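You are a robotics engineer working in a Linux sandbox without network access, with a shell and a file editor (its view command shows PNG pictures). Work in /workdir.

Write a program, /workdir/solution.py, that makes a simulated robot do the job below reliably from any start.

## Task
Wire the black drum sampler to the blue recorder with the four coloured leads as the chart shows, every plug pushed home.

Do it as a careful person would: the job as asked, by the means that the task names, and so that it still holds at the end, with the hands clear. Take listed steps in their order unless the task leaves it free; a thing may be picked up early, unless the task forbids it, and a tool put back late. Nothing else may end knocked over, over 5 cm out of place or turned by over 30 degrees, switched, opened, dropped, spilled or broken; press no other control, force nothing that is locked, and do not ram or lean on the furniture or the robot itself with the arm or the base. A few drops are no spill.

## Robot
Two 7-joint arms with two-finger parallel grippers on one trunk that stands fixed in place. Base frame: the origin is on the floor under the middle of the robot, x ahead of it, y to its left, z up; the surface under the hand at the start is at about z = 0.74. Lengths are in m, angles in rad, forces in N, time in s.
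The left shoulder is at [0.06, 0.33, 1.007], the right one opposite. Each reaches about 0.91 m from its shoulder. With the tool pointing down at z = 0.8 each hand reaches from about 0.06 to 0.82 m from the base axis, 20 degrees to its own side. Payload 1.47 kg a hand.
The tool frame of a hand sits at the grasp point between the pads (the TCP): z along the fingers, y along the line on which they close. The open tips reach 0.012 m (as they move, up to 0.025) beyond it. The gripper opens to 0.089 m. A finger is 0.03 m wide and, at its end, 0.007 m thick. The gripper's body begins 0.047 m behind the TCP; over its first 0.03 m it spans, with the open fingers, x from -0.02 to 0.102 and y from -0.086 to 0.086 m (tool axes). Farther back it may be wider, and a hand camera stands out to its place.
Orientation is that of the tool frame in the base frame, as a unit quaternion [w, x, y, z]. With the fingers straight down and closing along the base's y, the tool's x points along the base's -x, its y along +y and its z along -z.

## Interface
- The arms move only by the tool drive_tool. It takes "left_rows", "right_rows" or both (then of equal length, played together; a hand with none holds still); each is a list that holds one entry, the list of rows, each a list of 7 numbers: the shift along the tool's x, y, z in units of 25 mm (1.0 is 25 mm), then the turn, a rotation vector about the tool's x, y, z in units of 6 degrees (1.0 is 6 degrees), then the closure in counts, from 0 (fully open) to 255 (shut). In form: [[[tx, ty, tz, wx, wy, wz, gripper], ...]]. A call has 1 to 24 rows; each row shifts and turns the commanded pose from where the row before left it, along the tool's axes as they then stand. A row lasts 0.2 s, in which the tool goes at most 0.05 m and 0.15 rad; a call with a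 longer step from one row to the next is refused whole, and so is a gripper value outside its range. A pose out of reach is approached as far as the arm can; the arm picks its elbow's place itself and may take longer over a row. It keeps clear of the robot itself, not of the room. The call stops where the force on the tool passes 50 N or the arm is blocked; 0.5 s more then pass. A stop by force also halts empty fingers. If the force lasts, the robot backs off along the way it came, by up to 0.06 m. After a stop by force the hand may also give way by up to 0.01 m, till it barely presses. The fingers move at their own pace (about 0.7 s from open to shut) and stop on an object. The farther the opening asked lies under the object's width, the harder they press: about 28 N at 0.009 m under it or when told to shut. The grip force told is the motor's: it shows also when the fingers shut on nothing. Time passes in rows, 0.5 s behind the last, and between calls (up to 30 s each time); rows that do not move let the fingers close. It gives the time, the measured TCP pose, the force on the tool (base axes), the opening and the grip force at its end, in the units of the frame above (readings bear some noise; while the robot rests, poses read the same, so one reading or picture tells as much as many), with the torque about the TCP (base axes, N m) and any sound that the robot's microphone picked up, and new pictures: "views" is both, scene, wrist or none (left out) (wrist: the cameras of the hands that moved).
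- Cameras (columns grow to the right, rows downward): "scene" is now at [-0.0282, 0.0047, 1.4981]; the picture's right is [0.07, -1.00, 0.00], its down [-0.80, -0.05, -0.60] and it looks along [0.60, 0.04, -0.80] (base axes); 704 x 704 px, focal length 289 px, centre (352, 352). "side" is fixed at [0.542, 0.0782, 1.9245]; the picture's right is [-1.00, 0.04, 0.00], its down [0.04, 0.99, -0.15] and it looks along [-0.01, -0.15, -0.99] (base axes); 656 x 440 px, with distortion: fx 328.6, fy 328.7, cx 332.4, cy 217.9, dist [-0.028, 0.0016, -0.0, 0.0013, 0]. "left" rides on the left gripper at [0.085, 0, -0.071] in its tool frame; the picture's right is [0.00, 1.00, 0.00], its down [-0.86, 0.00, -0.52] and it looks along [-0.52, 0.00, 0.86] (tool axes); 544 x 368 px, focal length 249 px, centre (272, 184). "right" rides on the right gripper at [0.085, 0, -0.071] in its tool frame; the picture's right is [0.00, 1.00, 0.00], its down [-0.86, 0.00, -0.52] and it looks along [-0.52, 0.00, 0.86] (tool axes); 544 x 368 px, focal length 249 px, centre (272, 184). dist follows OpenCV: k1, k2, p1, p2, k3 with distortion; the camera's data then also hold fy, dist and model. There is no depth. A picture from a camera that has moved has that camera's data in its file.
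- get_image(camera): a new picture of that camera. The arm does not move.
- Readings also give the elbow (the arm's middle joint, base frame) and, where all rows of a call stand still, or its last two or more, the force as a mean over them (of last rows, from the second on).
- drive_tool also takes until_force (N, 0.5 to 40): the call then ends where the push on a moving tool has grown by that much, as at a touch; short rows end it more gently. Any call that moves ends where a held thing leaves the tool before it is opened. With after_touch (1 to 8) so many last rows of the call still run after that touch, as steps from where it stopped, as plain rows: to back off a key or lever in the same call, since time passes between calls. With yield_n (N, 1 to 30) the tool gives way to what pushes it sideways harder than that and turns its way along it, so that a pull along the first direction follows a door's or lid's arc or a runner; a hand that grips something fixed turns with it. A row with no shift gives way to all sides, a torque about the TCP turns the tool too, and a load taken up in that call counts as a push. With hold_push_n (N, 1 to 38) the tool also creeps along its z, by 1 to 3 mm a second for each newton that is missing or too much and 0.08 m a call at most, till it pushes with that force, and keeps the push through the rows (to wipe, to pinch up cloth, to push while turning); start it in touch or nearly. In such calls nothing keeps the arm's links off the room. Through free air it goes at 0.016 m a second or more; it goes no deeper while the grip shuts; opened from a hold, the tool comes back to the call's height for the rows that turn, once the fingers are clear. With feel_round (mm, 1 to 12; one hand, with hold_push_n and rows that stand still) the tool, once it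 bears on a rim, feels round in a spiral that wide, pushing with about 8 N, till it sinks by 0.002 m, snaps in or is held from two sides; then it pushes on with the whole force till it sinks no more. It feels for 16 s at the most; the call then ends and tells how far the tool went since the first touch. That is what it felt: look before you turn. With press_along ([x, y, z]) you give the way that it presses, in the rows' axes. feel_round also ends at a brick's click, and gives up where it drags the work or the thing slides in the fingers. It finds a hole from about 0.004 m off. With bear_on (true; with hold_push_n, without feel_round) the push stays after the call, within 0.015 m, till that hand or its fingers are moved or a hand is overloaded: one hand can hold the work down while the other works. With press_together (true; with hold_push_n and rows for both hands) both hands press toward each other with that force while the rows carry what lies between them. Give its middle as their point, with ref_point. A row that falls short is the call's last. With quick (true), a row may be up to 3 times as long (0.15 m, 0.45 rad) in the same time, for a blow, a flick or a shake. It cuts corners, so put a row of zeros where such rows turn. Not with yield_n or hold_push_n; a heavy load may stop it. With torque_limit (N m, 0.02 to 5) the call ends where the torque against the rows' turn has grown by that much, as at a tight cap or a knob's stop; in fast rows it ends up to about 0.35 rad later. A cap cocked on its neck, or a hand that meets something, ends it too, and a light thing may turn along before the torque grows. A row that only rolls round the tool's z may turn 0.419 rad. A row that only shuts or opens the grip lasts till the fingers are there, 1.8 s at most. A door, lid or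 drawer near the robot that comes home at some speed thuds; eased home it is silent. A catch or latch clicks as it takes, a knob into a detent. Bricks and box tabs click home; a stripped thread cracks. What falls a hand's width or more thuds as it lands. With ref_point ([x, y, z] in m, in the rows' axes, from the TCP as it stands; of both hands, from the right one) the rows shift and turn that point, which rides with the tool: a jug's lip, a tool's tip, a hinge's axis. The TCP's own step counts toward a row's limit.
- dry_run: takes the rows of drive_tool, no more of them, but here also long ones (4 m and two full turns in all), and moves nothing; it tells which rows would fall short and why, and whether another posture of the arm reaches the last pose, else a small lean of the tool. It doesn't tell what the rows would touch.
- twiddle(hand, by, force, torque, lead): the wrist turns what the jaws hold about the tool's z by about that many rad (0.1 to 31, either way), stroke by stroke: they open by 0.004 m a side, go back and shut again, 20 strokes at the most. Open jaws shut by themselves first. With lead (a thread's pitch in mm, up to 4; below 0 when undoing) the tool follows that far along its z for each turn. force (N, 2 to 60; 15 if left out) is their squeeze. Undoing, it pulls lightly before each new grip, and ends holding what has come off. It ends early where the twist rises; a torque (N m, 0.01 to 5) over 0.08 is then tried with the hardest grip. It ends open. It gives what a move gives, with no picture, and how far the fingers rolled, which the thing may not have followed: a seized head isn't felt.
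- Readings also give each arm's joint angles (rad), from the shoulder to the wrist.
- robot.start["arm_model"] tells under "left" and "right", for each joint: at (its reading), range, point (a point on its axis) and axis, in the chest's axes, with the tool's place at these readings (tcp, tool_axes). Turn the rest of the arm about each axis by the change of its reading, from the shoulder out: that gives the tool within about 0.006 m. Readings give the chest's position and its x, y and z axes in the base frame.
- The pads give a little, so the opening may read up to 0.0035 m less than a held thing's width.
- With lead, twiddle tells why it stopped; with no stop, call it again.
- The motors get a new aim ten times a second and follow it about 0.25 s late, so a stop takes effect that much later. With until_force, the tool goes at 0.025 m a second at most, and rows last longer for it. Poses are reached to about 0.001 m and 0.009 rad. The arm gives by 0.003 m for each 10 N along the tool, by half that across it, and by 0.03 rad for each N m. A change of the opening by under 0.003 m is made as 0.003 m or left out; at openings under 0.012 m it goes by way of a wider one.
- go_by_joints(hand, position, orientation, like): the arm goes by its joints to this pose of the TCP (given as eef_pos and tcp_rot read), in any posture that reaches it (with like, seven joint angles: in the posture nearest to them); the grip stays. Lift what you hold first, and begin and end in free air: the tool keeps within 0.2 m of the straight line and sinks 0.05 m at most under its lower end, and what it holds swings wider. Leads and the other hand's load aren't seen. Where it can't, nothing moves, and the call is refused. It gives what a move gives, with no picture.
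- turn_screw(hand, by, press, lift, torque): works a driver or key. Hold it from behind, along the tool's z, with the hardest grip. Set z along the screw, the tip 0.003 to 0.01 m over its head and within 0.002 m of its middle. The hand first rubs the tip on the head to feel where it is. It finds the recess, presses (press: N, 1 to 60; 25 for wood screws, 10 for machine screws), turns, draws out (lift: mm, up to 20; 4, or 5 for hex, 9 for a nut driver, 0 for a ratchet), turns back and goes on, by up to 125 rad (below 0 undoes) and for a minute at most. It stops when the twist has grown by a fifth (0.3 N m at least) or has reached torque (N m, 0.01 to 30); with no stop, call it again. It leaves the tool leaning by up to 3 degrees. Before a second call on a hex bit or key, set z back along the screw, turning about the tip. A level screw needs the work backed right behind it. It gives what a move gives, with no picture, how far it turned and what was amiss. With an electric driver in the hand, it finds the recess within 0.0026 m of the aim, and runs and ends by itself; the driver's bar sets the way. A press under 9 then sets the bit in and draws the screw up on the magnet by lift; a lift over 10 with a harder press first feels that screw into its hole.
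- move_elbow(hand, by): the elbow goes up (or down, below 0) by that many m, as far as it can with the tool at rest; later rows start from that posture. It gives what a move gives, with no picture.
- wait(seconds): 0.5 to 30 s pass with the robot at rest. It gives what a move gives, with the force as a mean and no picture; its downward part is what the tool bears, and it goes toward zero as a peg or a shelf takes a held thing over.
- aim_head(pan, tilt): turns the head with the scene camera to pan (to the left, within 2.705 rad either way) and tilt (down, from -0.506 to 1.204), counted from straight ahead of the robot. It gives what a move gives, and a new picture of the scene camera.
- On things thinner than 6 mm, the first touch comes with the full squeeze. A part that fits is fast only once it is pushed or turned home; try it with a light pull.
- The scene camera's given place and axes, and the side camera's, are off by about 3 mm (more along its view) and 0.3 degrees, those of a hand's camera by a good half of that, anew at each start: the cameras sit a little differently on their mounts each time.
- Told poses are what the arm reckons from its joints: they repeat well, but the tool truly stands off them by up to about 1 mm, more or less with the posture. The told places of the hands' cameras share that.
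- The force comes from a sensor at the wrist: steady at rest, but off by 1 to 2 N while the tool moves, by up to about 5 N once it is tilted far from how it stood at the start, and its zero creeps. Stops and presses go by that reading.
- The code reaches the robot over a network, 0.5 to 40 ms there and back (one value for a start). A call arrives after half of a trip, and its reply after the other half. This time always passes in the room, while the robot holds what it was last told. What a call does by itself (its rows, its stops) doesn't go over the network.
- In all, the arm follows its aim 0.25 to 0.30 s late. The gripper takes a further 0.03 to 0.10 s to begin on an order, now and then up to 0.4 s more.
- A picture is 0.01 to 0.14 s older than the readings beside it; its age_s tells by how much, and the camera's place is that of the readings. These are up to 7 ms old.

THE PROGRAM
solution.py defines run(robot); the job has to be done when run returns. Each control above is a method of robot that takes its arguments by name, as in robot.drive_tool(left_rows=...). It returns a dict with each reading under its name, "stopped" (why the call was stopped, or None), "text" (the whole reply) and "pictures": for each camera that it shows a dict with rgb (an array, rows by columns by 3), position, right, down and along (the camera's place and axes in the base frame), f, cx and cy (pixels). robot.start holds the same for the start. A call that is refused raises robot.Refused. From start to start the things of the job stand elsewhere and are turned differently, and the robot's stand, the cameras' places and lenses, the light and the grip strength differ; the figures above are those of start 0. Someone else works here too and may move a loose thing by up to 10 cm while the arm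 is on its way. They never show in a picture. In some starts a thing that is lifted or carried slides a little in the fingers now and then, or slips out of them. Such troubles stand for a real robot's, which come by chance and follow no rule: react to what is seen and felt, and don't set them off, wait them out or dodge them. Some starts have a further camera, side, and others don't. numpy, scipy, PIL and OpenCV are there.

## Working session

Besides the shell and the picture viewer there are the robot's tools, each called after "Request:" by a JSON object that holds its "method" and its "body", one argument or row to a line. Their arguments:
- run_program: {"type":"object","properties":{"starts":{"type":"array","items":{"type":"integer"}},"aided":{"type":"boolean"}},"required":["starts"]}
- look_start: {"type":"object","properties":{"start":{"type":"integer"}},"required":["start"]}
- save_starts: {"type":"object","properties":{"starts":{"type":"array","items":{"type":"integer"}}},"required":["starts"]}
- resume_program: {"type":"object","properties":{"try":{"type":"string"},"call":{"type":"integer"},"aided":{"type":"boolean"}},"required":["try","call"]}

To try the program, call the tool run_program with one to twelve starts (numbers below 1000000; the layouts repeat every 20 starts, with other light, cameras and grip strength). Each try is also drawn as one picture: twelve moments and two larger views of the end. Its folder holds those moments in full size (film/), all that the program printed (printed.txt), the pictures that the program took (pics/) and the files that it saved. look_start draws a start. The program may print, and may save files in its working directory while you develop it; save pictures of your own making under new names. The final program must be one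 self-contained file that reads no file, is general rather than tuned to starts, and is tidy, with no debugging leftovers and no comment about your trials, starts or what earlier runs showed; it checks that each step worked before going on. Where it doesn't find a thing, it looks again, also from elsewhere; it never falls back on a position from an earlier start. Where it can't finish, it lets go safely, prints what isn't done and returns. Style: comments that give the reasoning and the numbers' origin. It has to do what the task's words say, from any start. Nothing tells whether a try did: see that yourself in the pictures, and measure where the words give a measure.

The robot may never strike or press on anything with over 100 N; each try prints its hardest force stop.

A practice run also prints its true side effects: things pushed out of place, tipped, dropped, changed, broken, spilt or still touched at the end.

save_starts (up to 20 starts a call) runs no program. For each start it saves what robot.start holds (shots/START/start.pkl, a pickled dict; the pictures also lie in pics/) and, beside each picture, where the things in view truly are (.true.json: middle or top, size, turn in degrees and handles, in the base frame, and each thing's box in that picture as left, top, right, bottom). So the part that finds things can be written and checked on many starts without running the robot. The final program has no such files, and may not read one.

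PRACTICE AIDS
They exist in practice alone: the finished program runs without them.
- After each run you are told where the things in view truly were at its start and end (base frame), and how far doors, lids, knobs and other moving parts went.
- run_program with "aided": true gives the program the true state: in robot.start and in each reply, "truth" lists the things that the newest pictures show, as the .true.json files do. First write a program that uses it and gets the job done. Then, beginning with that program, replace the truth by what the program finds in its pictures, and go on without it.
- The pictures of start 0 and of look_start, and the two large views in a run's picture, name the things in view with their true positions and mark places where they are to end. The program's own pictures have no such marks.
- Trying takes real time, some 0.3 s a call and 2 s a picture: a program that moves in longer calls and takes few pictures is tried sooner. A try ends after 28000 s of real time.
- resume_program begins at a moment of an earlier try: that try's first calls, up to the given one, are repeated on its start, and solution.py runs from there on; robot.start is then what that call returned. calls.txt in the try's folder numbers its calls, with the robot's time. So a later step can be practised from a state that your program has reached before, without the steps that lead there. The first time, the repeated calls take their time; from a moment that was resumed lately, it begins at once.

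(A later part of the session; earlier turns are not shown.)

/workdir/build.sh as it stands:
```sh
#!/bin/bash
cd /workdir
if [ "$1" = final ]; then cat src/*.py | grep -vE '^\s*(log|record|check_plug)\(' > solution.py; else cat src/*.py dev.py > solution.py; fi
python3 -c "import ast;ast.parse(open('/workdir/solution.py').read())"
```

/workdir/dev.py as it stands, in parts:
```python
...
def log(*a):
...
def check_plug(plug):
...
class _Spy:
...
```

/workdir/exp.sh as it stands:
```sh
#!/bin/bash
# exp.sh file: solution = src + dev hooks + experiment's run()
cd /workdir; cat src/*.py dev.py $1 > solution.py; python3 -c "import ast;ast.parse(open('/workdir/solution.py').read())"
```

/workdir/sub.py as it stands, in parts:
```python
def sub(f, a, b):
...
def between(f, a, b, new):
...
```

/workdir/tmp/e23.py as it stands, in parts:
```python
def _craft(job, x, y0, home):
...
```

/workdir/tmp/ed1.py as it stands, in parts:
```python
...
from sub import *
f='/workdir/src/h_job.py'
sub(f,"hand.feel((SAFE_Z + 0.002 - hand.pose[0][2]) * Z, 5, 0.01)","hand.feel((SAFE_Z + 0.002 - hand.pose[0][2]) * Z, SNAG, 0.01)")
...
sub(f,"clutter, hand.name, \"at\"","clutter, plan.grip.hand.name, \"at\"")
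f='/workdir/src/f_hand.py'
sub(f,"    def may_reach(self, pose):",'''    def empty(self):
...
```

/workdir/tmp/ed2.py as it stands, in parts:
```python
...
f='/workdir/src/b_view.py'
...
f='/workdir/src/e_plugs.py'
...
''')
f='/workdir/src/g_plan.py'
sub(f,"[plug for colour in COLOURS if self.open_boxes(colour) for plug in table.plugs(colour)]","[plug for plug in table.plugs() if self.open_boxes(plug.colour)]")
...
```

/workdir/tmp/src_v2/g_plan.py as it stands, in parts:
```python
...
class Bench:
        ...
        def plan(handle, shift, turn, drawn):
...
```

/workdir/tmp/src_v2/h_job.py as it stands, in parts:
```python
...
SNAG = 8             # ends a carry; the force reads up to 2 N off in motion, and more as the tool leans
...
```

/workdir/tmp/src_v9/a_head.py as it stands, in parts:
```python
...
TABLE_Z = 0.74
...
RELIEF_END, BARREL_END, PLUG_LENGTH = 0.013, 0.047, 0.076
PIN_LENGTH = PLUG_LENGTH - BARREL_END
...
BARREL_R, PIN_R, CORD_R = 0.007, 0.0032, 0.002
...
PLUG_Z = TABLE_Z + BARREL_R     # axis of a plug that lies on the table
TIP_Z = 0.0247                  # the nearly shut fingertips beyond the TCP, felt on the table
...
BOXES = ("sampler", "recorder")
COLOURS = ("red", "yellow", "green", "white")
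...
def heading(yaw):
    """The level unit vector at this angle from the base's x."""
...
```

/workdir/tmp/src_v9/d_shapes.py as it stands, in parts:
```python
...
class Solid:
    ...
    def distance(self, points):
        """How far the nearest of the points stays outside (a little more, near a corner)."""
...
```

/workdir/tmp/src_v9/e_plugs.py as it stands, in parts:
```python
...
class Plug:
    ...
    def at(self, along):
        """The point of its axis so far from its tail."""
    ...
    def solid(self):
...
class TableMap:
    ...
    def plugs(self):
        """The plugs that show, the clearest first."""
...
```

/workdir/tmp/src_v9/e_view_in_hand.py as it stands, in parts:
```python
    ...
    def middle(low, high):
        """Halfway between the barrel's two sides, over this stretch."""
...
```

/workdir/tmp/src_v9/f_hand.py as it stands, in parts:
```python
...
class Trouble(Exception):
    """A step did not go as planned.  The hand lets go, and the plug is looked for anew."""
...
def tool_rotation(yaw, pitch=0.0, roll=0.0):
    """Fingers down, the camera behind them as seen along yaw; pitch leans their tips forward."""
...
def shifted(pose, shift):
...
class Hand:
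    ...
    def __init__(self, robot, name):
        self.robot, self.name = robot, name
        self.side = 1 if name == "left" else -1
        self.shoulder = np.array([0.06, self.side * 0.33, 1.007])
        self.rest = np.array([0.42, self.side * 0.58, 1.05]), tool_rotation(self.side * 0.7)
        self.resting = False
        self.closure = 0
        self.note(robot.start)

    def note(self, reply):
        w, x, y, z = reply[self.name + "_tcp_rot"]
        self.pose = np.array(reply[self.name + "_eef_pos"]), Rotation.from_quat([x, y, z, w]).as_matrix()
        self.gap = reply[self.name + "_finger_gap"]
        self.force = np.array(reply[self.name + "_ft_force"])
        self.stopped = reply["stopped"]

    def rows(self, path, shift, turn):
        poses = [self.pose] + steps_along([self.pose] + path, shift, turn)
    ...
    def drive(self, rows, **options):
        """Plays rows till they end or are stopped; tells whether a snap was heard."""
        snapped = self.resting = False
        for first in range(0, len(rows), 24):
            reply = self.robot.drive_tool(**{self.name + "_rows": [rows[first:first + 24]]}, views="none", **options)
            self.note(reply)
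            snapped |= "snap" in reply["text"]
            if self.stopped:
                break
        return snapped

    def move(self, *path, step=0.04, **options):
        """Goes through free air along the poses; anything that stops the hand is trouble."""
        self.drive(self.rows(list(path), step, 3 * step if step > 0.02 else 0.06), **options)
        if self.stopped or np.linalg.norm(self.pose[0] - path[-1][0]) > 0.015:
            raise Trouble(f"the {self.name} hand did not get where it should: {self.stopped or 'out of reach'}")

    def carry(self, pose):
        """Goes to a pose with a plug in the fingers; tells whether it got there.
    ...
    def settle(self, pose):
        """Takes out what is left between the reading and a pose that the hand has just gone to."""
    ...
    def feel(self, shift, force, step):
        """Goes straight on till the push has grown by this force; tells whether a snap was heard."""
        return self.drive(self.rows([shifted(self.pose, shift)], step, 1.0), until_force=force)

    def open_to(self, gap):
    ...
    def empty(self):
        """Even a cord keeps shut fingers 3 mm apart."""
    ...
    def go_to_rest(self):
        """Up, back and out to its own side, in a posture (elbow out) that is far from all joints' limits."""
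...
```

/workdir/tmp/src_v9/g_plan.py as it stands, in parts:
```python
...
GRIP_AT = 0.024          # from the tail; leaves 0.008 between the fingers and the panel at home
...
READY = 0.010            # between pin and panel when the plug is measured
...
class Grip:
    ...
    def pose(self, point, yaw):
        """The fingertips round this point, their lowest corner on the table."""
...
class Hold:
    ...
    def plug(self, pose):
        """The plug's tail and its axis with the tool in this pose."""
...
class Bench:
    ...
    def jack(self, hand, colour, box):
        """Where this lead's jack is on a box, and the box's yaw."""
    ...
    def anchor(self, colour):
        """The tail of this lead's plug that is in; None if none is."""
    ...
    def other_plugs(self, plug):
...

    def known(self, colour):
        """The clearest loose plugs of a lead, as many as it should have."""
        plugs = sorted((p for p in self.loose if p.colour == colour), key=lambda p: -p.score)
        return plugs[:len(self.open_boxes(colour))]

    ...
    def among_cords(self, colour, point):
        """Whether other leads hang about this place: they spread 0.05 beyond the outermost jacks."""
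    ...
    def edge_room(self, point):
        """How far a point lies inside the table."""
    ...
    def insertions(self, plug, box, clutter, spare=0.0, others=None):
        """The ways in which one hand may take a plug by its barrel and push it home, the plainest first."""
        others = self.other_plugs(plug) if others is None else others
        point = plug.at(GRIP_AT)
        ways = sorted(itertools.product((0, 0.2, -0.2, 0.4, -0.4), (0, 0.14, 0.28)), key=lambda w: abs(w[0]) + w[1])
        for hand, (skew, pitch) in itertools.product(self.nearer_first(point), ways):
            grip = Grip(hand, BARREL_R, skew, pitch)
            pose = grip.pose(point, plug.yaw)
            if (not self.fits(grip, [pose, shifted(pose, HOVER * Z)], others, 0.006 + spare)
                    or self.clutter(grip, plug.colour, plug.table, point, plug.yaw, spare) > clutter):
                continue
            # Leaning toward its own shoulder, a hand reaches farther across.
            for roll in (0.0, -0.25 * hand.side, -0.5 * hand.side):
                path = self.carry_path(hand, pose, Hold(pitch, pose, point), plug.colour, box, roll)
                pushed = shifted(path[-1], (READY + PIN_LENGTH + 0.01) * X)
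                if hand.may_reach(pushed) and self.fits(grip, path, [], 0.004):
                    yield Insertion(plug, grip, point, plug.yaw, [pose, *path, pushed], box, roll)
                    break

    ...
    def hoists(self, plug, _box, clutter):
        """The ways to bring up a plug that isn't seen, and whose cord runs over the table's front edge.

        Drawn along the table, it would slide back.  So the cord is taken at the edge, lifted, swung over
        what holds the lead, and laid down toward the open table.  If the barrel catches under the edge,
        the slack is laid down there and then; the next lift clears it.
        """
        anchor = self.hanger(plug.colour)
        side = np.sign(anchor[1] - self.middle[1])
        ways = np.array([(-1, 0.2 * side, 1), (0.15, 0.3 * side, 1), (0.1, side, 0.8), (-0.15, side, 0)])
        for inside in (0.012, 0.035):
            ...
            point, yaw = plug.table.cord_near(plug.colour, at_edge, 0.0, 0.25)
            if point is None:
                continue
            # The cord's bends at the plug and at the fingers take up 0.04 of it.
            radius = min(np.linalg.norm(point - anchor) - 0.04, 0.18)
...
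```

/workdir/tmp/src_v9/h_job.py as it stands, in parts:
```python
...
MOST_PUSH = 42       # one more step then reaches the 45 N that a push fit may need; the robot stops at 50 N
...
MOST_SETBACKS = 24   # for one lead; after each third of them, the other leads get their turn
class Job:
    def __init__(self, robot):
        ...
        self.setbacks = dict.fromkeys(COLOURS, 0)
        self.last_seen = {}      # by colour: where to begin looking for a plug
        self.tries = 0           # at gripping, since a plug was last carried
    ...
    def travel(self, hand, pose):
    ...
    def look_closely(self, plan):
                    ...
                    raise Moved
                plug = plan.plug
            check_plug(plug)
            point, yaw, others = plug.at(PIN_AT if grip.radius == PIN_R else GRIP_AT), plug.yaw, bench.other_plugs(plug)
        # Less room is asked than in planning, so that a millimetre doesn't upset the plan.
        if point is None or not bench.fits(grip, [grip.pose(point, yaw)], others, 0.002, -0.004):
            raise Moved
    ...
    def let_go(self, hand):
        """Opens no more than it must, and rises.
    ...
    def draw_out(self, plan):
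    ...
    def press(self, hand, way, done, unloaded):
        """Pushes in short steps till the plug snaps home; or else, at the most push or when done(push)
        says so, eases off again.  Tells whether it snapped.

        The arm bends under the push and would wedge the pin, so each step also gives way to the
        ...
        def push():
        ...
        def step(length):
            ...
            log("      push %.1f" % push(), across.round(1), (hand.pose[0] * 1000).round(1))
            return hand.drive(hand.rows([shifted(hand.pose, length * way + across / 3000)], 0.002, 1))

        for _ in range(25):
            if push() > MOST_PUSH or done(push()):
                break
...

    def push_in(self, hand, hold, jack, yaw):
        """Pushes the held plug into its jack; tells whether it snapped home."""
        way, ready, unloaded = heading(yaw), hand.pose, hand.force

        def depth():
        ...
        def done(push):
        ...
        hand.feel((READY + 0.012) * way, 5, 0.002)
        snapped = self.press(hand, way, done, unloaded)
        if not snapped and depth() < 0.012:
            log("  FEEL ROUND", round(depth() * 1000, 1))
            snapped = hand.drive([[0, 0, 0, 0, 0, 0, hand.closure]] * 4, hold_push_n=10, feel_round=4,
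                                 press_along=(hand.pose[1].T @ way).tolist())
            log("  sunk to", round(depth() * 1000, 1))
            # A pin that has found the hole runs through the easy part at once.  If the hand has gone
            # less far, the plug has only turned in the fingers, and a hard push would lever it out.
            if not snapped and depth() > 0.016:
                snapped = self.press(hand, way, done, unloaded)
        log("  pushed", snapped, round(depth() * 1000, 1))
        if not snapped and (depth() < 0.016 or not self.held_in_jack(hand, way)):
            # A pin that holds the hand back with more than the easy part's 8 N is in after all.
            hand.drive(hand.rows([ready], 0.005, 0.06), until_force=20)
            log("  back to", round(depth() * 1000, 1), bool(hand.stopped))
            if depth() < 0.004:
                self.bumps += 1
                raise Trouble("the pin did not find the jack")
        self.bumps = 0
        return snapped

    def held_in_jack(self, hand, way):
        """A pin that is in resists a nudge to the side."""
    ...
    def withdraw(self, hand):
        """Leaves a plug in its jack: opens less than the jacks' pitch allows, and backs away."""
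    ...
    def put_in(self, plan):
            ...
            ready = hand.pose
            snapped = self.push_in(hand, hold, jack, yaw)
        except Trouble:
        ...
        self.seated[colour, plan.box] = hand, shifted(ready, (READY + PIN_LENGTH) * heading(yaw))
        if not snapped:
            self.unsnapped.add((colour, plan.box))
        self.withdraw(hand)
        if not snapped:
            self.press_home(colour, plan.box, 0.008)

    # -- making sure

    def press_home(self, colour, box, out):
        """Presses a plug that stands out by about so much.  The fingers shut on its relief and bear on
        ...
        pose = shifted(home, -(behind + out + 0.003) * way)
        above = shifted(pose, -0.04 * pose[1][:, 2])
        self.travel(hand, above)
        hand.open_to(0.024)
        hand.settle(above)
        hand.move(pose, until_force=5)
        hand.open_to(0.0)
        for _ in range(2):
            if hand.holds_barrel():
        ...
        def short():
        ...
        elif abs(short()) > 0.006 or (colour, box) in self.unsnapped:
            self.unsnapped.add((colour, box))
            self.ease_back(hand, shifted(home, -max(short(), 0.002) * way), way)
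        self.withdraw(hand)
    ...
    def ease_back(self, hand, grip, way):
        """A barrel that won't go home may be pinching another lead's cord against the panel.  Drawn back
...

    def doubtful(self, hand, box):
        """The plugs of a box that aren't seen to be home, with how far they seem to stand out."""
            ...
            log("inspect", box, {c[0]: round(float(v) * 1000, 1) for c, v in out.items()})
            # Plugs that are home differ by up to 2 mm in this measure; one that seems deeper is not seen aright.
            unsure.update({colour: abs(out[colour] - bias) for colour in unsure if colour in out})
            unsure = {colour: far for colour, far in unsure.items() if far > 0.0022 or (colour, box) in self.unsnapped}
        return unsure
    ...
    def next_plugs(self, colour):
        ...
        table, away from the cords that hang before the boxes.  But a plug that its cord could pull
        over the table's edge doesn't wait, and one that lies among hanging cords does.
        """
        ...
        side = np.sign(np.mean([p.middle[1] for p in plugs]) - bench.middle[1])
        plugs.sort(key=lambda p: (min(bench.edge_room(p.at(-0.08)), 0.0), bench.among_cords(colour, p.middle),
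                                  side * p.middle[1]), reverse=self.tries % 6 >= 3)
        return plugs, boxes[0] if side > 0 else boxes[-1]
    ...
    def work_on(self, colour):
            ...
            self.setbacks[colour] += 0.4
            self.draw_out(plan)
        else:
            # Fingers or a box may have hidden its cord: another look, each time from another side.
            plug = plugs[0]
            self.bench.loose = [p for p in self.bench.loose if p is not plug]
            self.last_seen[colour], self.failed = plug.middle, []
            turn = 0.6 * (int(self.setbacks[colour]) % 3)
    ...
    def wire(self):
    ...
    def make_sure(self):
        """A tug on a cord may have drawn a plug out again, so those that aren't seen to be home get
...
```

View /workdir/tmp/v.png

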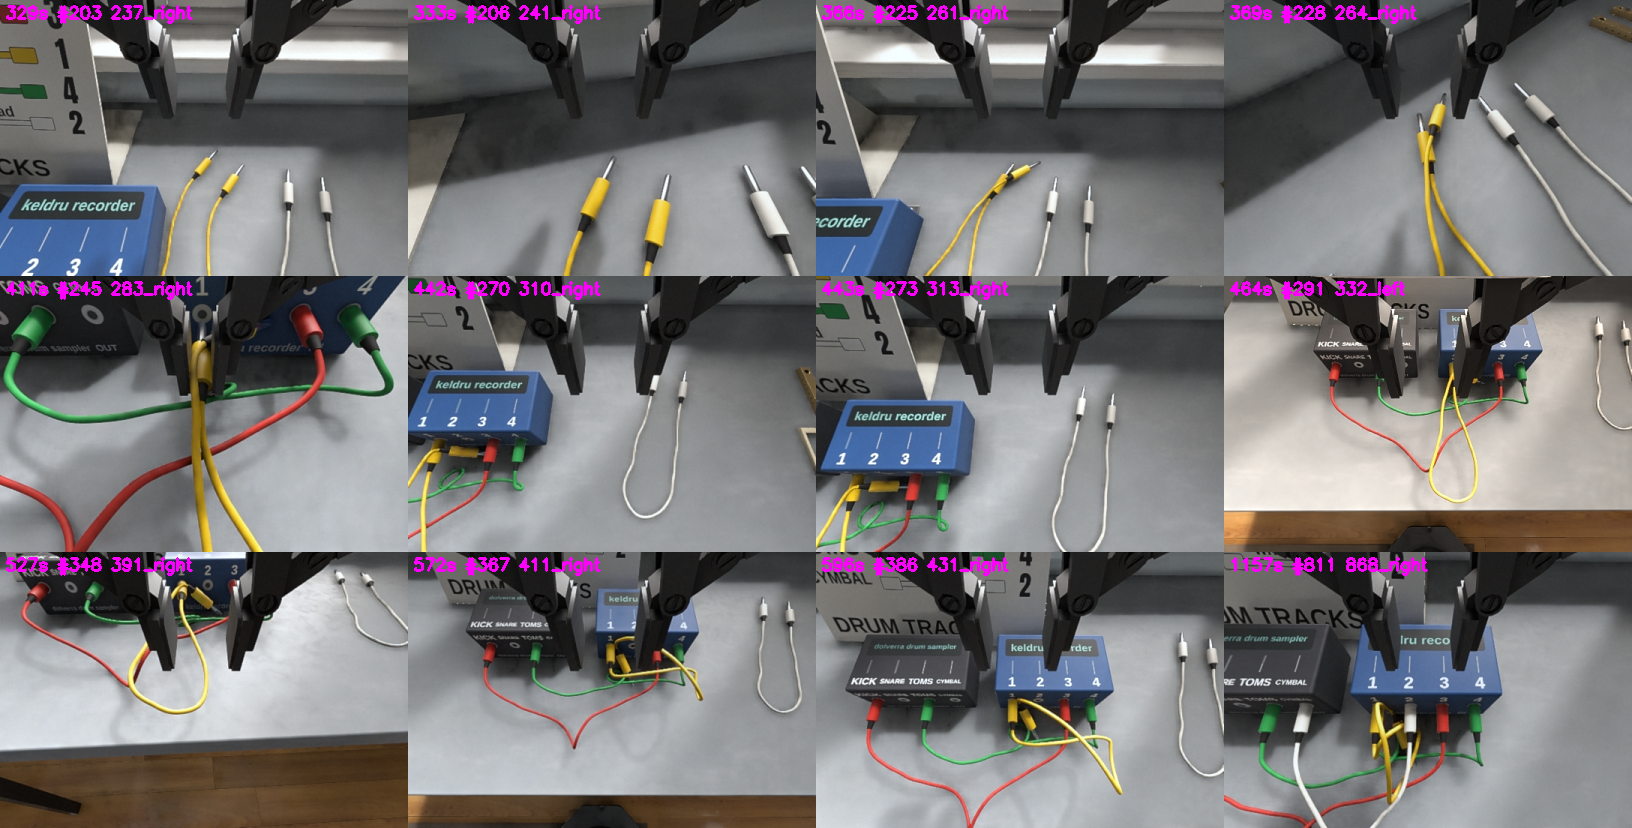

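```bash
cd /workdir && awk '$4=="get_image"{printf "%s:%s ",$1,$2}' runs/062_start222/calls.txt; echo; python3 - <<'E'
import cv2,numpy as np,glob
fs=sorted(glob.glob('/workdir/runs/062_start222/pics/*_left.png'),key=lambda f:int(f.split('/')[-1].split('_')[0]))
print([f.split('/')[-1][:3] for f in fs])
a=cv2.imread(fs[-1])[::-1,::-1]
cv2.imwrite('/workdir/tmp/v.png',cv2.resize(a[150:330,150:400],None,fx=4,fy=4,interpolation=cv2.INTER_CUBIC))
E
```

```text
8:15.0 11:17.1 16:24.8 19:26.8 22:29.2 26:33.0 29:35.6 35:42.9 38:45.5 41:48.9 58:75.7 61:78.2 80:108.8 102:134.2 105:136.5 124:181.5 142:203.4 148:211.5 153:220.5 171:252.9 174:255.0 192:284.5 217:312.2 220:315.1 236:358.4 260:386.0 265:392.4 268:395.0 284:422.1 287:424.7 305:457.0 319:488.6 341:516.4 344:518.9 360:567.9 382:594.2 386:601.4 398:624.9 401:631.0 418:660.7 421:663.2 438:690.9 441:692.8 454:716.3 457:719.2 475:747.6 478:750.0 497:777.6 500:779.8 516:814.0 535:837.4 538:841.0 551:876.8 574:904.2 580:913.4 
['000', '020', '023', '026', '031', '034', '169', '182', '202', '205', '225', '252', '255', '273', '298', '346', '361', '385', '388', '405', '627']
```

View /workdir/tmp/v.png

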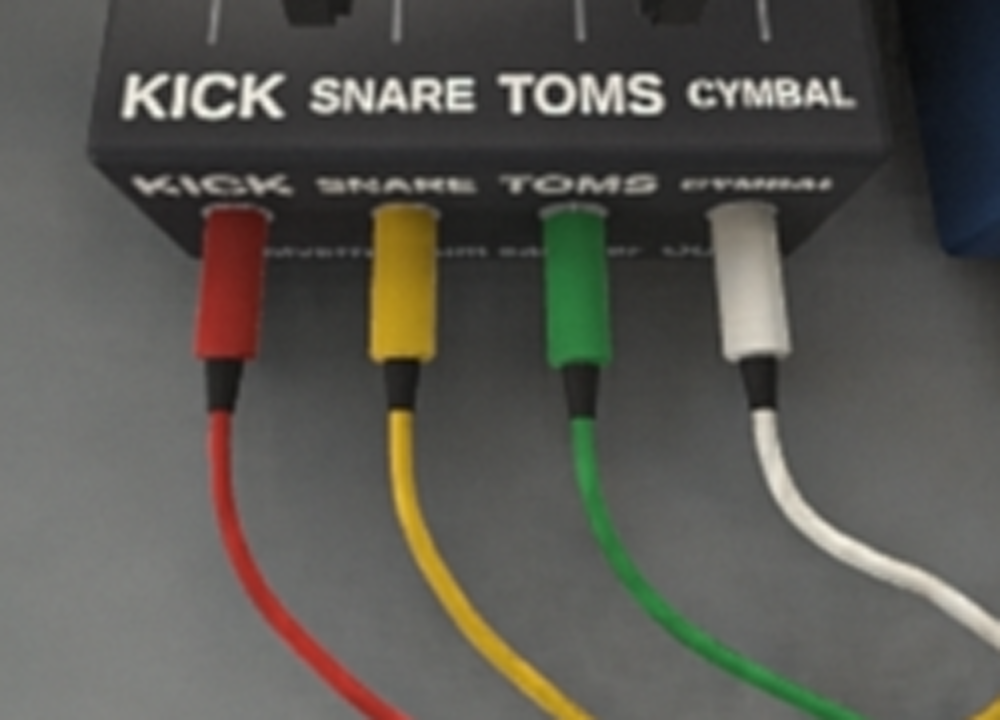

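```bash
cd /workdir && python3 - <<'E'
import sys; sys.path.insert(0,'/workdir')
from sub import *
H='src/h_job.py'; G='src/g_plan.py'
# follow-through
between(H,'''        for _ in range(25):
            if push() > MOST_PUSH or done(push()):''','''    def push_in(self''','''        snapped = False
        for _ in range(25):
            if snapped or push() > MOST_PUSH or done(push()):
                break
            firm = min(push() + 12, MOST_PUSH)
            snapped = step(0.003)
        # The snap may come 2 mm short of home, and a pin sticks and slips by 6 N: so on by twice that.
        for _ in range(6):
            if snapped and push() < firm:
                step(0.003)
        for _ in range(10):
            if push() > 4:
                step(-min(push() / 3000, 0.004))
        return snapped

''')
sub(H,'''        """Pushes in short steps till the plug snaps home; or else, at the most push or when done(push)
        says so, eases off again.  Tells whether it snapped.
''','''        """Pushes in short steps till the plug snaps home, the most push is reached or done(push) says
        so; then eases off.  Tells whether it snapped.
''')
sub(H,'''            # Plugs that are home differ by up to 2 mm in this measure; one that seems deeper is not seen aright.
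''','''            # Nearly all plugs that are home agree to 1.2 mm in this; one that seems deeper is not seen aright.
''')
sub(H,'if far > 0.0022 or','if far > 0.0012 or')
# pinned
sub(G,'''    def known(self, colour):''','''    def pinned(self, plug):
        """Whether another plug's tail lies across this one.  It would be carried along, and hang from the jack."""
        tails = [other.at(along) for other in self.loose if other is not plug
                 for along in np.arange(-0.04, RELIEF_END, 0.005)]
        return bool(tails) and plug.solid().distance(np.array(tails)) < CORD_R

    def known(self, colour):''')
sub(G,'''        others = self.other_plugs(plug) if others is None else others
        point = plug.at(GRIP_AT)
''','''        if plug in self.loose and self.pinned(plug):
            return
        others = self.other_plugs(plug) if others is None else others
        point = plug.at(GRIP_AT)
''')
sub(H,'''                plug = plan.plug
            check_plug(plug)
''','''                plug = plan.plug
            if isinstance(plan, Insertion) and bench.pinned(plug):
                raise Moved
            check_plug(plug)
''')
sub(H,'''        plugs.sort(key=lambda p: (min(bench.edge_room(p.at(-0.08)), 0.0), bench.among_cords(colour, p.middle),
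                                  side * p.middle[1]), reverse=self.tries % 6 >= 3)''','''        plugs.sort(key=lambda p: (bench.pinned(p), min(bench.edge_room(p.at(-0.08)), 0.0),
                                  bench.among_cords(colour, p.middle), side * p.middle[1]), reverse=self.tries % 6 >= 3)''')
sub(H,'''        over the table's edge doesn't wait, and one that lies among hanging cords does.''','''        over the table's edge doesn't wait, and one that lies under another, or among hanging cords, does.''')
# strict hoist
sub(G,'''            if point is None:
                continue
            # The cord's bends''','''            if point is None:
                return
            # The cord's bends''')
# shared: come down on a plug that is in
sub(H,'''        above = shifted(pose, -0.04 * pose[1][:, 2])
        self.travel(hand, above)
        hand.open_to(0.024)
        hand.settle(above)
        hand.move(pose, until_force=5)
        hand.open_to(0.0)
        for _ in range(2):''','''        self.take_at_jack(hand, pose)
        for _ in range(2):''')
sub(H,'''    def press_home(self, colour, box, out):''','''    def take_at_jack(self, hand, pose):
        """Comes down between the neighbours of a plug that is in, and shuts the fingers in this pose."""
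        above = shifted(pose, -0.04 * pose[1][:, 2])
        self.travel(hand, above)
        hand.open_to(0.024)
        hand.settle(above)
        hand.move(pose, until_force=5)
        hand.open_to(0.0)

    def pull(self, hand, way, far):
        """Draws a plug that is held by its barrel so far out of its jack."""
        start = hand.pose[0]
        self.press(hand, -way, lambda _: (start - hand.pose[0]) @ way > far, hand.force)
        log("  PULLED", (start - hand.pose[0]) @ way, hand.force, hand.gap)

    def press_home(self, colour, box, out):''')
between(H,'''            self.unsnapped.add((colour, box))
            self.ease_back(''','''    def doubtful(self''','''            # The barrel may be pinching another lead's cord against the panel.  Drawn back by a cord's
            # thickness, it lets the cord go, and can be pressed home once that lead is in.
            self.unsnapped.add((colour, box))
            hand.open_to(0.024)
            hand.move(shifted(home, -max(short(), 0.002) * way), step=0.005, until_force=SNAG)
            hand.open_to(0.0)
            self.pull(hand, way, 2 * CORD_R)
        self.withdraw(hand)
        if (colour, box) in self.unsnapped:
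            raise Trouble("the plug would not go home")

    def lay_out(self, colour):
        """The last resort for a loose plug that can't be got at: unplugs its mate, lifts the whole lead
        clear of the other cords, and lays it on the open table in a U, both pins forward."""
        bench = self.bench
        box = next(box for box in BOXES if (colour, box) in bench.home)
        hand, home = self.seated[colour, box]
        self.take_at_jack(hand, home)
        self.pull(hand, heading(bench.jack(hand, colour, box)[1]), PIN_LENGTH + READY)
        if hand.gap < 2 * BARREL_R - 0.002 and not hand.empty():
            raise Trouble("the plug would not come out of its jack")
        bench.home.remove((colour, box))
        self.unsnapped.discard((colour, box))
        # From the panels' middle: ahead, to the hand's side, up; and the pitch.  The lead hangs 0.5 from the
        # fingers; so high up, the arm reaches only with the tool leaning.  On the way down, the hand
        # goes along the U by as much as it sinks.
        aside = hand.side * (home[0][1] - bench.middle[1])
        way = ((-0.1, aside, 0.1, 0.14), (-0.1, aside, 0.5, 0.9), (0.1, 0.3, 0.5, 0.9),
               (-0.1, 0.3, 0.24, 0.5), (-0.1, 0.39, 0.16, 0.3), (0.06, 0.39, 0.02, 0.14))
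        for ahead, aside, up, pitch in way:
            if not hand.carry((bench.middle + (ahead, hand.side * aside, up), tool_rotation(0, pitch))):
                log("  LAY OUT stopped", hand.pose[0], hand.force)
                break
        hand.feel((TABLE_Z + TIP_Z - hand.pose[0][2]) * Z, 3, 0.005)
        bench.loose = [plug for plug in bench.loose if plug.colour != colour]
        self.last_seen[colour] = hand.pose[0]
        self.let_go(hand)

''')
sub(H,'''            self.draw_out(plan)
        else:
''','''            self.draw_out(plan)
        elif self.setbacks[colour] >= self.patience[colour] and self.bench.anchor(colour) is not None:
            self.patience[colour] += MOST_SETBACKS / 4
            self.lay_out(colour)
        else:
''')
sub(H,'''        self.last_seen = {}      # by''','''        self.patience = dict.fromkeys(COLOURS, MOST_SETBACKS / 2)   # setbacks, till a lead may be laid out anew
        self.last_seen = {}      # by''')
E
./build.sh; cat tmp/e23.py | head -40; sed -n 520,545p runs/062_start220/calls.txt | tr '\n' ';'
```

```text
def _craft(job, x, y0, home):
    b = job.bench
    b.middle = np.array([x, y0, JACK_Z])
    for h in job.hands:
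        b.panels[h] = {"sampler": Panel(x, y0 + 0.105, JACK_Z, 0.0), "recorder": Panel(x, y0 - 0.105, JACK_Z, 0.0)}
    b.wiring = {"red": dict(sampler=0, recorder=2), "yellow": dict(sampler=1, recorder=0), "green": dict(sampler=2, recorder=3), "white": dict(sampler=3, recorder=1)}
    b.solids = [*map(box_solid, b.panels[job.hands[0]].values()), chart_solid(np.array([x + 0.215, y0 + 0.07, 0.905]), 0.0)]
    b.sill = block(b.middle * (1, 1, 0), 0.0, (SILL_EDGE, 1), (-1, 1), (TABLE_Z, SILL_TOP))
    for c in home:
        for box, h in zip(BOXES, job.hands):
            b.home.add((c, box))
            jack, yaw = b.jack(h, c, box)
            job.seated[c, box] = h, (jack - (BARREL_END - GRIP_AT) * X + 0.0187 * Z, tool_rotation(0))


def run(robot):
    job = Job(_Spy(robot))
    _craft(job, 0.59, -0.1, ("yellow", "green", "white"))
    job.last_seen = {"red": np.array([0.45, 0.05, PLUG_Z])}
    for h in job.hands:
        h.go_to_rest()
    job.wire()
    print(job.make_sure(), job.bench.home)
    for h in job.hands:
        h.go_to_rest()
    log("END")
520 805.3 s drive_tool;521 806.7 s drive_tool;522 807.6 s drive_tool;523 808.6 s drive_tool;524 810.7 s drive_tool;525 813.5 s go_by_joints;526 813.5 s dry_run;527 817.4 s drive_tool;528 818.4 s drive_tool;529 818.4 s get_image;530 819.0 s dry_run;531 822.0 s drive_tool;532 822.0 s get_image;533 823.7 s drive_tool;534 825.7 s drive_tool;535 827.9 s go_by_joints;536 828.4 s dry_run;537 832.1 s drive_tool;538 833.3 s drive_tool;539 833.3 s get_image;540 834.8 s drive_tool;541 836.1 s drive_tool;542 838.5 s go_by_joints;543 838.5 s dry_run;544 842.4 s drive_tool;545 843.6 s drive_tool;
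```

```bash
cd /workdir && sed -n 1,16p tmp/e23.py > tmp/craft.py && cat tmp/craft.py > tmp/e27.py && cat >> tmp/e27.py <<'E'

def run(robot):
    job = Job(_Spy(robot))
    _craft(job, 0.59, 0.0, COLOURS)
    job.bench.home.remove(("yellow", "sampler"))
    job.setbacks["yellow"] = 10
    job.last_seen = {"yellow": np.array([0.5, -0.1, PLUG_Z])}
    for h in job.hands:
        h.go_to_rest()
    for _ in range(4):
        job.wire()
        unsure = job.make_sure()
        log("unsure", unsure, job.unsnapped, len(job.bench.home))
        if not unsure:
            break
    for h in job.hands:
        h.go_to_rest()
    log("END")
E
./exp.sh tmp/e27.py
```

```text
(no output)
```

Request:
{"method": "resume_program", "body": {
  "try": "062_start220",
  "call": 525,
  "aided": true
}}

```text
start 220: the program ran to its end; ended at 1623 s after 483 calls; force stops 1, the hardest at 52 N; side effects: none; picture: runs/063_start220/film.png
truly, at the start (base frame, m): red lead middle [0.407, 0.349, 0.743]; red plug middle [0.52, 0.443, 0.747], turned -61.0 degrees; red plug middle [0.547, 0.395, 0.747], turned -61.0 degrees; yellow lead middle [0.619, -0.226, 0.743]; yellow plug middle [0.767, -0.251, 0.747], turned -125.0 degrees; yellow plug middle [0.735, -0.296, 0.747], turned -125.0 degrees; green lead middle [0.478, 0.213, 0.743]; green plug middle [0.604, 0.289, 0.747], turned -70.0 degrees; green plug middle [0.624, 0.237, 0.747], turned -70.0 degrees; white lead middle [0.573, -0.373, 0.743]; white plug middle [0.72, -0.386, 0.747], turned -106.0 degrees; white plug middle [0.705, -0.44, 0.747], turned -106.0 degrees; black pickup middle [0.466, -0.66, 0.755], turned -90.0 degrees; gold pickup middle [0.466, -0.75, 0.755], turned -90.0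 degrees; pickup ring middle [0.576, -0.66, 0.744], turned -90.0 degrees; pickup ring middle [0.576, -0.75, 0.744], turned -90.0 degrees
truly, at the end (base frame, m): red lead middle [0.486, 0.022, 0.769]; red plug middle [0.583, -0.125, 0.785], turned -91.0 degrees; red plug middle [0.583, 0.165, 0.785], turned -90.0 degrees; yellow lead middle [0.513, 0.03, 0.805]; yellow plug middle [0.583, -0.045, 0.785], turned -90.0 degrees; yellow plug middle [0.583, 0.125, 0.785], turned -90.0 degrees; green lead middle [0.535, -0.052, 0.765]; green plug middle [0.583, 0.085, 0.785], turned -90.0 degrees; green plug middle [0.583, -0.165, 0.785], turned -90.0 degrees; white lead middle [0.456, -0.017, 0.767]; white plug middle [0.583, -0.085, 0.785], turned -90.0 degrees; white plug middle [0.583, 0.045, 0.785], turned -90.0 degrees; black pickup middle [0.466, -0.66, 0.755], turned -90.0 degrees; gold pickup middle [0.466, -0.75, 0.755], turned -90.0 degrees; pickup ring middle [0.576, -0.66, 0.744], turned -90.0 degrees; pickup ring middle [0.576, -0.75, 0.744], turned -90.0 degrees
truly, parts that move: second window handle turns from 0 (shut) to 90 (open) degrees: 0 at the start, 0 to 0 on the way, 0 at the end
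yellow lead: no way was found to take the plug; trying again
yellow lead: no way was found to take the plug; trying again
yellow lead: the pin did not find the jack; trying again
yellow lead: the right hand did not get where it should: stopped in row 6 (right hand): the force on the tool changed by as much as was asked; the commanded pose now lies on the row's line, as far along as the tool got; trying again
yellow plug at the sampler: the plug would not go home
yellow plug at the sampler: the plug would not go home
green plug at the sampler: the left hand did not get where it should: stopped in row 1 (left hand): the force on the tool changed by as much as was asked; the commanded pose now lies on the row's line, as far along as the tool got
yellow plug at the sampler: the plug would not go home
yellow plug at the sampler: the right hand did not get where it should: stopped in row 3 (right hand): the force on the tool changed by as much as was asked; the commanded pose now lies on the row's line, as far along as the tool got
```

```bash
cd /workdir; r=$(ls runs | tail -1); grep -v "seen-true\|clutter\|felt table\| gap 0.013\|ready true\|correction" runs/$r/log.txt | awk '/push /{printf "%s/%s ", $4, $(NF-2); p=1; next} {if(p)print ""; p=0; print}' | cut -c1-420 | tail -50
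```

```text
5.7/[573.4 5.2/[573.3 
1213.5 #179   pushed False 37.3
1214.7 #180   NUDGE True [0.  0.3 0. ] [-1.1 -0.1 -0.2]
1225.1 #189   PRESS HOME yellow sampler 0.008 gap 0.0086
1.6/[527.1 4.2/[527.6 7.3/[528.7 12.6/[529. 15.3/[529.2 19.8/[529. 23.3/127.7 27.7/[529.3 30.8/[529.5 34.9/[529.7 39.1/[529.8 42.4/[530. 35.5/[530. 29.6/[529.8 24.7/[529.6 20.5/[529.4 14.4/[529.2 9.9/[529.1 6.9/[528.9 4.1/[527.9 
1247.1 #210   pressed 0.010800000000000053
1250.4 #212 TROUBLE yellow the right hand did not get where it should: stopped in row 6 (right hand): the force on the tool changed by as much as was asked; the commanded pose now lies on the row's line, as far along as the tool got
1266.9 #220 inspect sampler {'r': 0.4, 'y': 0.6, 'g': -0.5, 'w': 0.6}
1268.7 #223 inspect sampler {'r': 0.1, 'y': 0.1, 'g': -0.8, 'w': 0.1}
1285.2 #232   PRESS HOME yellow sampler 0.0 gap 0.0074
-0.6/[535.2 5.6/[535.3 9.5/[535.4 13.7/[535.5 17.4/[535.7 20.8/[535.8 24.4/125.4 28.8/[536. 31.0/[536.2 33.3/[537.5 34.5/[539. 35.9/[541.1 40.5/124.8 44.9/124.8 36.3/124.3 32.2/124.3 26.6/[541.3 21.5/[541.2 16.1/[541. 11.0/[541.1 8.0/[540.9 4.3/[540.8 
1309.1 #255   pressed -0.002399999999999937
0.0/[564.2 6.1/[564.1 10.0/124.8 10.8/[562.7 11.3/[559.5 
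1317.7 #263   PULLED 0.0048000000000000265 [ 2.7 -3.3  0.8] 0.014
1320.1 #265 TROUBLE yellow sampler the plug would not go home
1335.2 #273 inspect recorder {'r': -0.8, 'y': -0.8, 'g': -0.6, 'w': -0.8}
1335.2 #273 unsure [('yellow', 'sampler')] {('yellow', 'sampler')} 8
1343.5 #278 inspect sampler {'r': -0.4, 'y': 4.5, 'g': -7.4, 'w': -1.5}
1346.2 #281 inspect sampler {'r': 0.1, 'y': 5.0, 'g': -5.0, 'w': -0.1}
1363.1 #290   PRESS HOME yellow sampler 0.0051293833131801705 gap 0.0074
0.2/[530.9 5.8/[530.8 9.5/125.7 13.8/[531.3 9.8/125.3 15.0/[535.7 19.9/125.4 23.4/125.3 27.7/[536.1 31.2/[536.3 33.6/[536.7 34.8/[537.8 35.2/[540.7 39.8/[541.3 43.0/[541.5 35.5/[541.4 29.3/[541.3 23.4/[541.1 20.7/124.4 15.4/[540.9 9.5/[540.6 6.2/[540.5 4.5/[540.4 
1387.8 #314   pressed -0.001999999999999981
0.0/[564.3 6.2/[564.3 8.9/[563. 9.2/[560.6 8.5/[557. 
1396.2 #322   PULLED 0.007299999999999973 [ 3.  -2.2  1.3] 0.014
1398.6 #324 TROUBLE yellow sampler the plug would not go home
1416.9 #332 TROUBLE green sampler the left hand did not get where it should: stopped in row 1 (left hand): the force on the tool changed by as much as was asked; the commanded pose now lies on the row's line, as far along as the tool got
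1431.1 #340 inspect recorder {'r': -0.6, 'y': -0.3, 'g': -0.6, 'w': -1.5}
1431.1 #340 unsure [('yellow', 'sampler'), ('green', 'sampler')] {('yellow', 'sampler')} 8
1440.1 #346 inspect sampler {'r': 0.3, 'y': 7.8, 'g': -3.3, 'w': -0.3}
1442.0 #349 inspect sampler {'r': 0.1, 'y': 7.2, 'g': -0.2, 'w': -0.2}
1458.2 #358   PRESS HOME yellow sampler 0.007327272727272731 gap 0.0074
0.1/[527.6 5.4/[527.6 9.7/[527.8 14.0/[528. 8.8/[532.9 11.2/[535. 15.8/125.8 19.8/125.8 21.8/125.7 26.6/[535.5 30.8/[535.6 33.1/[536.7 34.0/[538.6 34.7/[540.5 37.5/[541.5 42.6/[541.7 35.8/[541.6 29.1/[541.5 24.2/[541.4 18.5/[541.2 12.8/[541.1 10.0/124.3 4.2/[540.8 4.7/[540.7 
1483.8 #383   pressed -0.002299999999999948
0.0/[563.9 5.8/124.4 10.4/[563.7 9.9/124.6 9.2/[558.3 
1492.2 #391   PULLED 0.005699999999999927 [ 2.1 -2.9  0.6] 0.014
1494.2 #393 TROUBLE yellow sampler the plug would not go home
1508.6 #401 inspect recorder {'r': -0.5, 'y': -0.5, 'g': -0.8, 'w': -0.5}
1508.6 #401 unsure [('yellow', 'sampler')] {('yellow', 'sampler')} 8
1516.3 #406 inspect sampler {'r': -1.3, 'y': 6.0, 'g': -4.2, 'w': -1.3}
1518.1 #409 inspect sampler {'r': 0.1, 'y': 5.9, 'g': -3.6, 'w': -1.1}
1533.7 #418   PRESS HOME yellow sampler 0.007019552960128843 gap 0.0074
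0.0/[529.6 5.6/[529.6 9.2/[529.7 13.4/125.5 14.1/125.2 12.6/[535.4 16.5/[535.4 21.8/[535.6 24.6/[535.7 27.8/[535.9 31.9/[536.2 33.3/[537.2 34.0/[539.5 36.5/124.6 40.4/124.5 44.8/[541.4 38.1/124.3 31.5/124.3 25.7/[541.2 21.0/[541. 15.8/[540.9 12.9/[540.8 7.2/[540.7 
1558.8 #442   pressed -0.002199999999999959
1561.3 #444 TROUBLE yellow sampler the right hand did not get where it should: stopped in row 3 (right hand): the force on the tool changed by as much as was asked; the commanded pose now lies on the row's line, as far along as the tool got
1588.1 #455   PRESS HOME green sampler 0.0024798630688683057 gap 0.0066
-0.9/[533.8 3.7/[534.1 9.0/[534.6 11.6/[535.1 17.5/[535.9 20.3/[536.4 25.3/[536.9 27.9/[537.4 33.8/[537.9 37.1/85.3 41.5/[538.8 43.4/[541.4 33.5/[541.3 27.4/[541.1 21.6/[540.9 14.6/[540.5 10.0/[539.8 
1606.9 #473   pressed 0.0005999999999999547
1618.3 #481 inspect recorder {'r': -0.6, 'y': -0.6, 'g': -0.6, 'w': -0.6}
1618.3 #481 unsure [('yellow', 'sampler')] {('yellow', 'sampler')} 8
1623.0 #483 END
```

```bash
cd /workdir && r=063_start220; grep -v "seen-true\|clutter\|felt table\| gap 0.013\|correction" runs/$r/log.txt | awk '/push /{match($0,/\[ ?[0-9]{3}\.[0-9]?/); printf "%s/%s ", $4, substr($0,RSTART+1,RLENGTH-1); p=1; next} {if(p)print ""; p=0; print}' | cut -c1-400 | sed -n '1,/pushed False 37/p'; python3 - <<'E'
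import cv2,numpy as np,glob
fs=sorted(glob.glob('/workdir/runs/063_start220/pics/*.png'),key=lambda f:int(f.split('/')[-1].split('_')[0]))
print([f.split('/')[-1][:-4] for f in fs])
E
```

```text
   0.0 #0 /workdir/runs/063_start220
 827.0 #11 TROUBLE yellow no way was found to take the plug
 837.7 #18 TROUBLE yellow no way was found to take the plug
0.0/566.9 6.5/566.8 7.5/565.1 7.4/561.5 7.8/558.7 1.7/553.1 3.4/550.3 
 862.0 #35    > drive_tool heard: pop
2.1/547.8 0.3/543. -1.6/539.9 -1.3/536.5 -1.3/534. -1.5/530.6 
 868.7 #41   PULLED 0.03939999999999999 [-0.9  0.1  0.4] 0.0137
 944.8 #56 yellow recorder Insertion in 0.045 right at [ 0.004 -0.357] -0.41 skew 0 pitch 0 along 0.024 0.0
 960.9 #68   gap 0.014
 985.3 #75   aim [-2.1 -0.4  0.9] [ 0.   0.3 -0.5]
1.0/549.3 3.8/551.7 3.6/553.9 4.1/557.1 7.6/558.4 10.1/559.6 10.8/563. 9.7/565. 10.8/568.4 
 997.1 #85    > drive_tool heard: snap
13.6/570.1 20.3/570.1 25.8/570.3 14.8/570.3 8.1/570.2 
1002.4 #90   pushed True 31.9
1014.4 #99 yellow sampler Insertion in 0.045 right at [ 0.018 -0.317] -1.45 skew 0 pitch 0 along 0.024 0.0
1032.0 #111   gap 0.014
1064.2 #117    ready true [0.537, 0.126, 0.786] true-model [-5.5  0.9  1. ] yaw -2.0 tilt 82 gap 0.014
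1064.2 #117   aim [-3.4 -4.   1. ] [ 0.   0.8 -0.5]
0.4/544.8 6.3/544.8 11.4/544.9 14.8/545. 
1071.3 #122   FEEL ROUND 10.4
1088.7 #123   sunk to 14.5
1088.7 #123   pushed False 14.5
1090.3 #124   back to -5.9 False
1124.4 #131 TROUBLE yellow the pin did not find the jack
1141.4 #141 yellow sampler Insertion in 0.045 right at [ 0.018 -0.314] -1.51 skew 0 pitch 0 along 0.024 0.0
1160.3 #153   gap 0.014
1193.5 #160   aim [-3.  -3.8  0.6] [ 0.   0.5 -0.5]
1193.5 #160   LEVEL 4.6
-0.2/547.7 0.2/550.4 4.6/552. 7.3/553.4 11.1/554. 15.4/554.1 19.1/554.1 23.3/554.2 27.0/554.4 31.0/554.7 18.9/563.2 16.0/568.1 15.0/571.7 
1211.8 #177    > drive_tool heard: snap
5.7/573.4 5.2/573.3 
1213.5 #179   pushed False 37.3
['585_right', '588_right', '595_right', '634_right', '637_right', '655_right', '679_right', '682_right', '699_right', '723_right', '726_right', '744_right', '805_left', '808_left', '859_right', '864_left', '867_left', '927_right', '933_left', '936_left', '989_right', '994_left', '997_left', '1070_right']
```

```bash
cd /workdir && python3 - <<'E'
import sys; sys.path.insert(0,'/workdir')
from sub import *
H='src/h_job.py'; F='src/f_hand.py'
sub(F,'''        self.closure = 0
        self.note(robot.start)''','''        self.closure = 0
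        self.snapped = False   # set by the sound of a plug that goes home, whenever it comes
        self.note(robot.start)''')
sub(F,'''        self.stopped = reply["stopped"]
''','''        self.stopped = reply["stopped"]
        self.snapped |= "snap" in reply["text"]
''')
between(F,'''        """Plays rows till they end''','''    def move(self''','''        """Plays rows till they end or are stopped."""
        self.resting = False
        for first in range(0, len(rows), 24):
            self.note(self.robot.drive_tool(**{self.name + "_rows": [rows[first:first + 24]]}, views="none", **options))
            if self.stopped:
                break

''')
sub(F,'''        """Goes straight on till the push has grown by this force; tells whether a snap was heard."""
        return self.drive(''','''        """Goes straight on till the push has grown by this force."""
        self.drive(''')
sub(H,'''        so; then eases off.  Tells whether it snapped.
''','''        so; then eases off.
''')
sub(H,'''            return hand.drive(hand.rows([shifted(hand.pose, length * way + across / 3000)], 0.002, 1))''','''            hand.drive(hand.rows([shifted(hand.pose, length * way + across / 3000)], 0.002, 1))''')
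between(H,'''        snapped = False
        for _ in range(25):''','''    def push_in(self''','''        last = 0.0
        for _ in range(25):
            if hand.snapped or push() > MOST_PUSH or done(push()):
                break
            last = push()
            step(0.003)
        # The snap may come 2 mm short of home, and a pin sticks and slips by 6 N: so on by twice that.
        for _ in range(6):
            if hand.snapped and push() < min(last + 12, MOST_PUSH):
                step(0.003)
        for _ in range(10):
            if push() > 4:
                step(-min(push() / 3000, 0.004))

''')
sub(H,'''        """Pushes the held plug into its jack; tells whether it snapped home."""
        way, ready, unloaded = heading(yaw), hand.pose, hand.force
''','''        """Pushes the held plug into its jack."""
        way, ready, unloaded = heading(yaw), hand.pose, hand.force
        hand.snapped = False
''')
between(H,'''        snapped = self.press(hand, way, done, unloaded)
        if not snapped and depth() < 0.012:''','''    def held_in_jack''','''        self.press(hand, way, done, unloaded)
        if not hand.snapped and depth() < 0.012:
            log("  FEEL ROUND", round(depth() * 1000, 1))
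            hand.drive([[0, 0, 0, 0, 0, 0, hand.closure]] * 4, hold_push_n=10, feel_round=4,
                       press_along=(hand.pose[1].T @ way).tolist())
            log("  sunk to", round(depth() * 1000, 1))
            # A pin that has found the hole runs through the easy part at once.  If the hand has gone
            # less far, the plug has only turned in the fingers, and a hard push would lever it out.
            if depth() > 0.016:
                self.press(hand, way, done, unloaded)
        log("  pushed", hand.snapped, round(depth() * 1000, 1))
        if not hand.snapped and (depth() < 0.016 or not self.held_in_jack(hand, way)):
            # A pin that holds the hand back with more than the easy part's 8 N is in after all.
            hand.drive(hand.rows([ready], 0.005, 0.06), until_force=20)
            log("  back to", round(depth() * 1000, 1), bool(hand.stopped))
            if depth() < 0.004:
                self.bumps += 1
                raise Trouble("the pin did not find the jack")
        self.bumps = 0

''')
sub(H,'''            snapped = self.push_in(hand, hold, jack, yaw)''','''            self.push_in(hand, hold, jack, yaw)''')
sub(H,'''        if not snapped:
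            self.unsnapped.add((colour, plan.box))
        self.withdraw(hand)
        if not snapped:
            self.press_home(colour, plan.box, 0.008)
''','''        self.unsnapped[colour, plan.box] = not hand.snapped
        self.withdraw(hand)
        if not hand.snapped:
            self.press_home(colour, plan.box, 0.008)
''')
E
grep -n "unsnapped" src/h_job.py; awk 'NR>=245 && NR<=272{printf "%s:%.1f ",$1,$2-p} NR>=348&&NR<=366{printf "%s:%.1f ",$1,$2-p} {p=$2}' runs/062_start220/calls.txt; sed -n '/def press_home/,/def lay_out/p' src/h_job.py
```

```text
22:        self.unsnapped = set()   # (colour, box) of the plugs that are in, but have yet to snap home
423:        self.unsnapped[colour, plan.box] = not hand.snapped
461:            self.unsnapped.discard((colour, box))
474:            self.unsnapped.discard((colour, box))
475:        elif abs(short()) > 0.006 or (colour, box) in self.unsnapped:
478:            self.unsnapped.add((colour, box))
484:        if (colour, box) in self.unsnapped:
498:        self.unsnapped.discard((colour, box))
535:            unsure = {colour: far for colour, far in unsure.items() if far > 0.0012 or (colour, box) in self.unsnapped}
245:0.0 246:3.0 247:1.0 248:1.0 249:1.0 250:0.9 251:1.0 252:1.0 253:1.0 254:0.9 255:1.0 256:1.0 257:1.0 258:0.9 259:1.0 260:1.0 261:1.0 262:1.3 263:1.4 264:1.0 265:2.1 266:3.1 267:0.0 268:2.9 269:1.0 270:0.0 271:0.4 272:1.4 348:0.0 349:1.9 350:0.8 351:3.1 352:1.5 353:1.4 354:0.8 355:1.2 356:18.6 357:1.0 358:1.2 359:4.7 360:2.2 361:1.2 362:1.7 363:1.1 364:0.0 365:1.8 366:1.2     def press_home(self, colour, box, out):
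        """Presses a plug that stands out by about so much.  The fingers shut on its relief and bear on
        the barrel's shoulder, so nothing rests on their friction."""
        bench, (hand, home) = self.bench, self.seated[colour, box]
        way = heading(bench.jack(hand, colour, box)[1])
        behind = GRIP_AT - RELIEF_END + FINGER_HALF
        pose = shifted(home, -(behind + out + 0.003) * way)
        self.take_at_jack(hand, pose)
        for _ in range(2):
            if hand.holds_barrel():
                hand.open_to(0.024)
                hand.move(shifted(hand.pose, -0.012 * way), step=0.005)
                hand.open_to(0.0)
        log("  PRESS HOME", colour, box, out, "gap", hand.gap)
        if hand.empty():
            bench.home.remove((colour, box))
            self.unsnapped.discard((colour, box))
            self.last_seen[colour] = pose[0]
            raise Trouble("the plug has come out of its jack")

        def short():
            return (home[0] - hand.pose[0]) @ way - behind

        # The fingers' place at home is known to 5 mm; farther on they would be riding up the barrel.
        unloaded = hand.force
        snapped = hand.feel((short() + 0.006) * way, 5, 0.002)
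        snapped |= self.press(hand, way, lambda _: short() < -0.006, unloaded)
        log("  pressed", short())
        if snapped:
            self.unsnapped.discard((colour, box))
        elif abs(short()) > 0.006 or (colour, box) in self.unsnapped:
            # The barrel may be pinching another lead's cord against the panel.  Drawn back by a cord's
            # thickness, it lets the cord go, and can be pressed home once that lead is in.
            self.unsnapped.add((colour, box))
            hand.open_to(0.024)
            hand.move(shifted(home, -max(short(), 0.002) * way), step=0.005, until_force=SNAG)
            hand.open_to(0.0)
            self.pull(hand, way, 2 * CORD_R)
        self.withdraw(hand)
        if (colour, box) in self.unsnapped:
            raise Trouble("the plug would not go home")

    def lay_out(self, colour):
```

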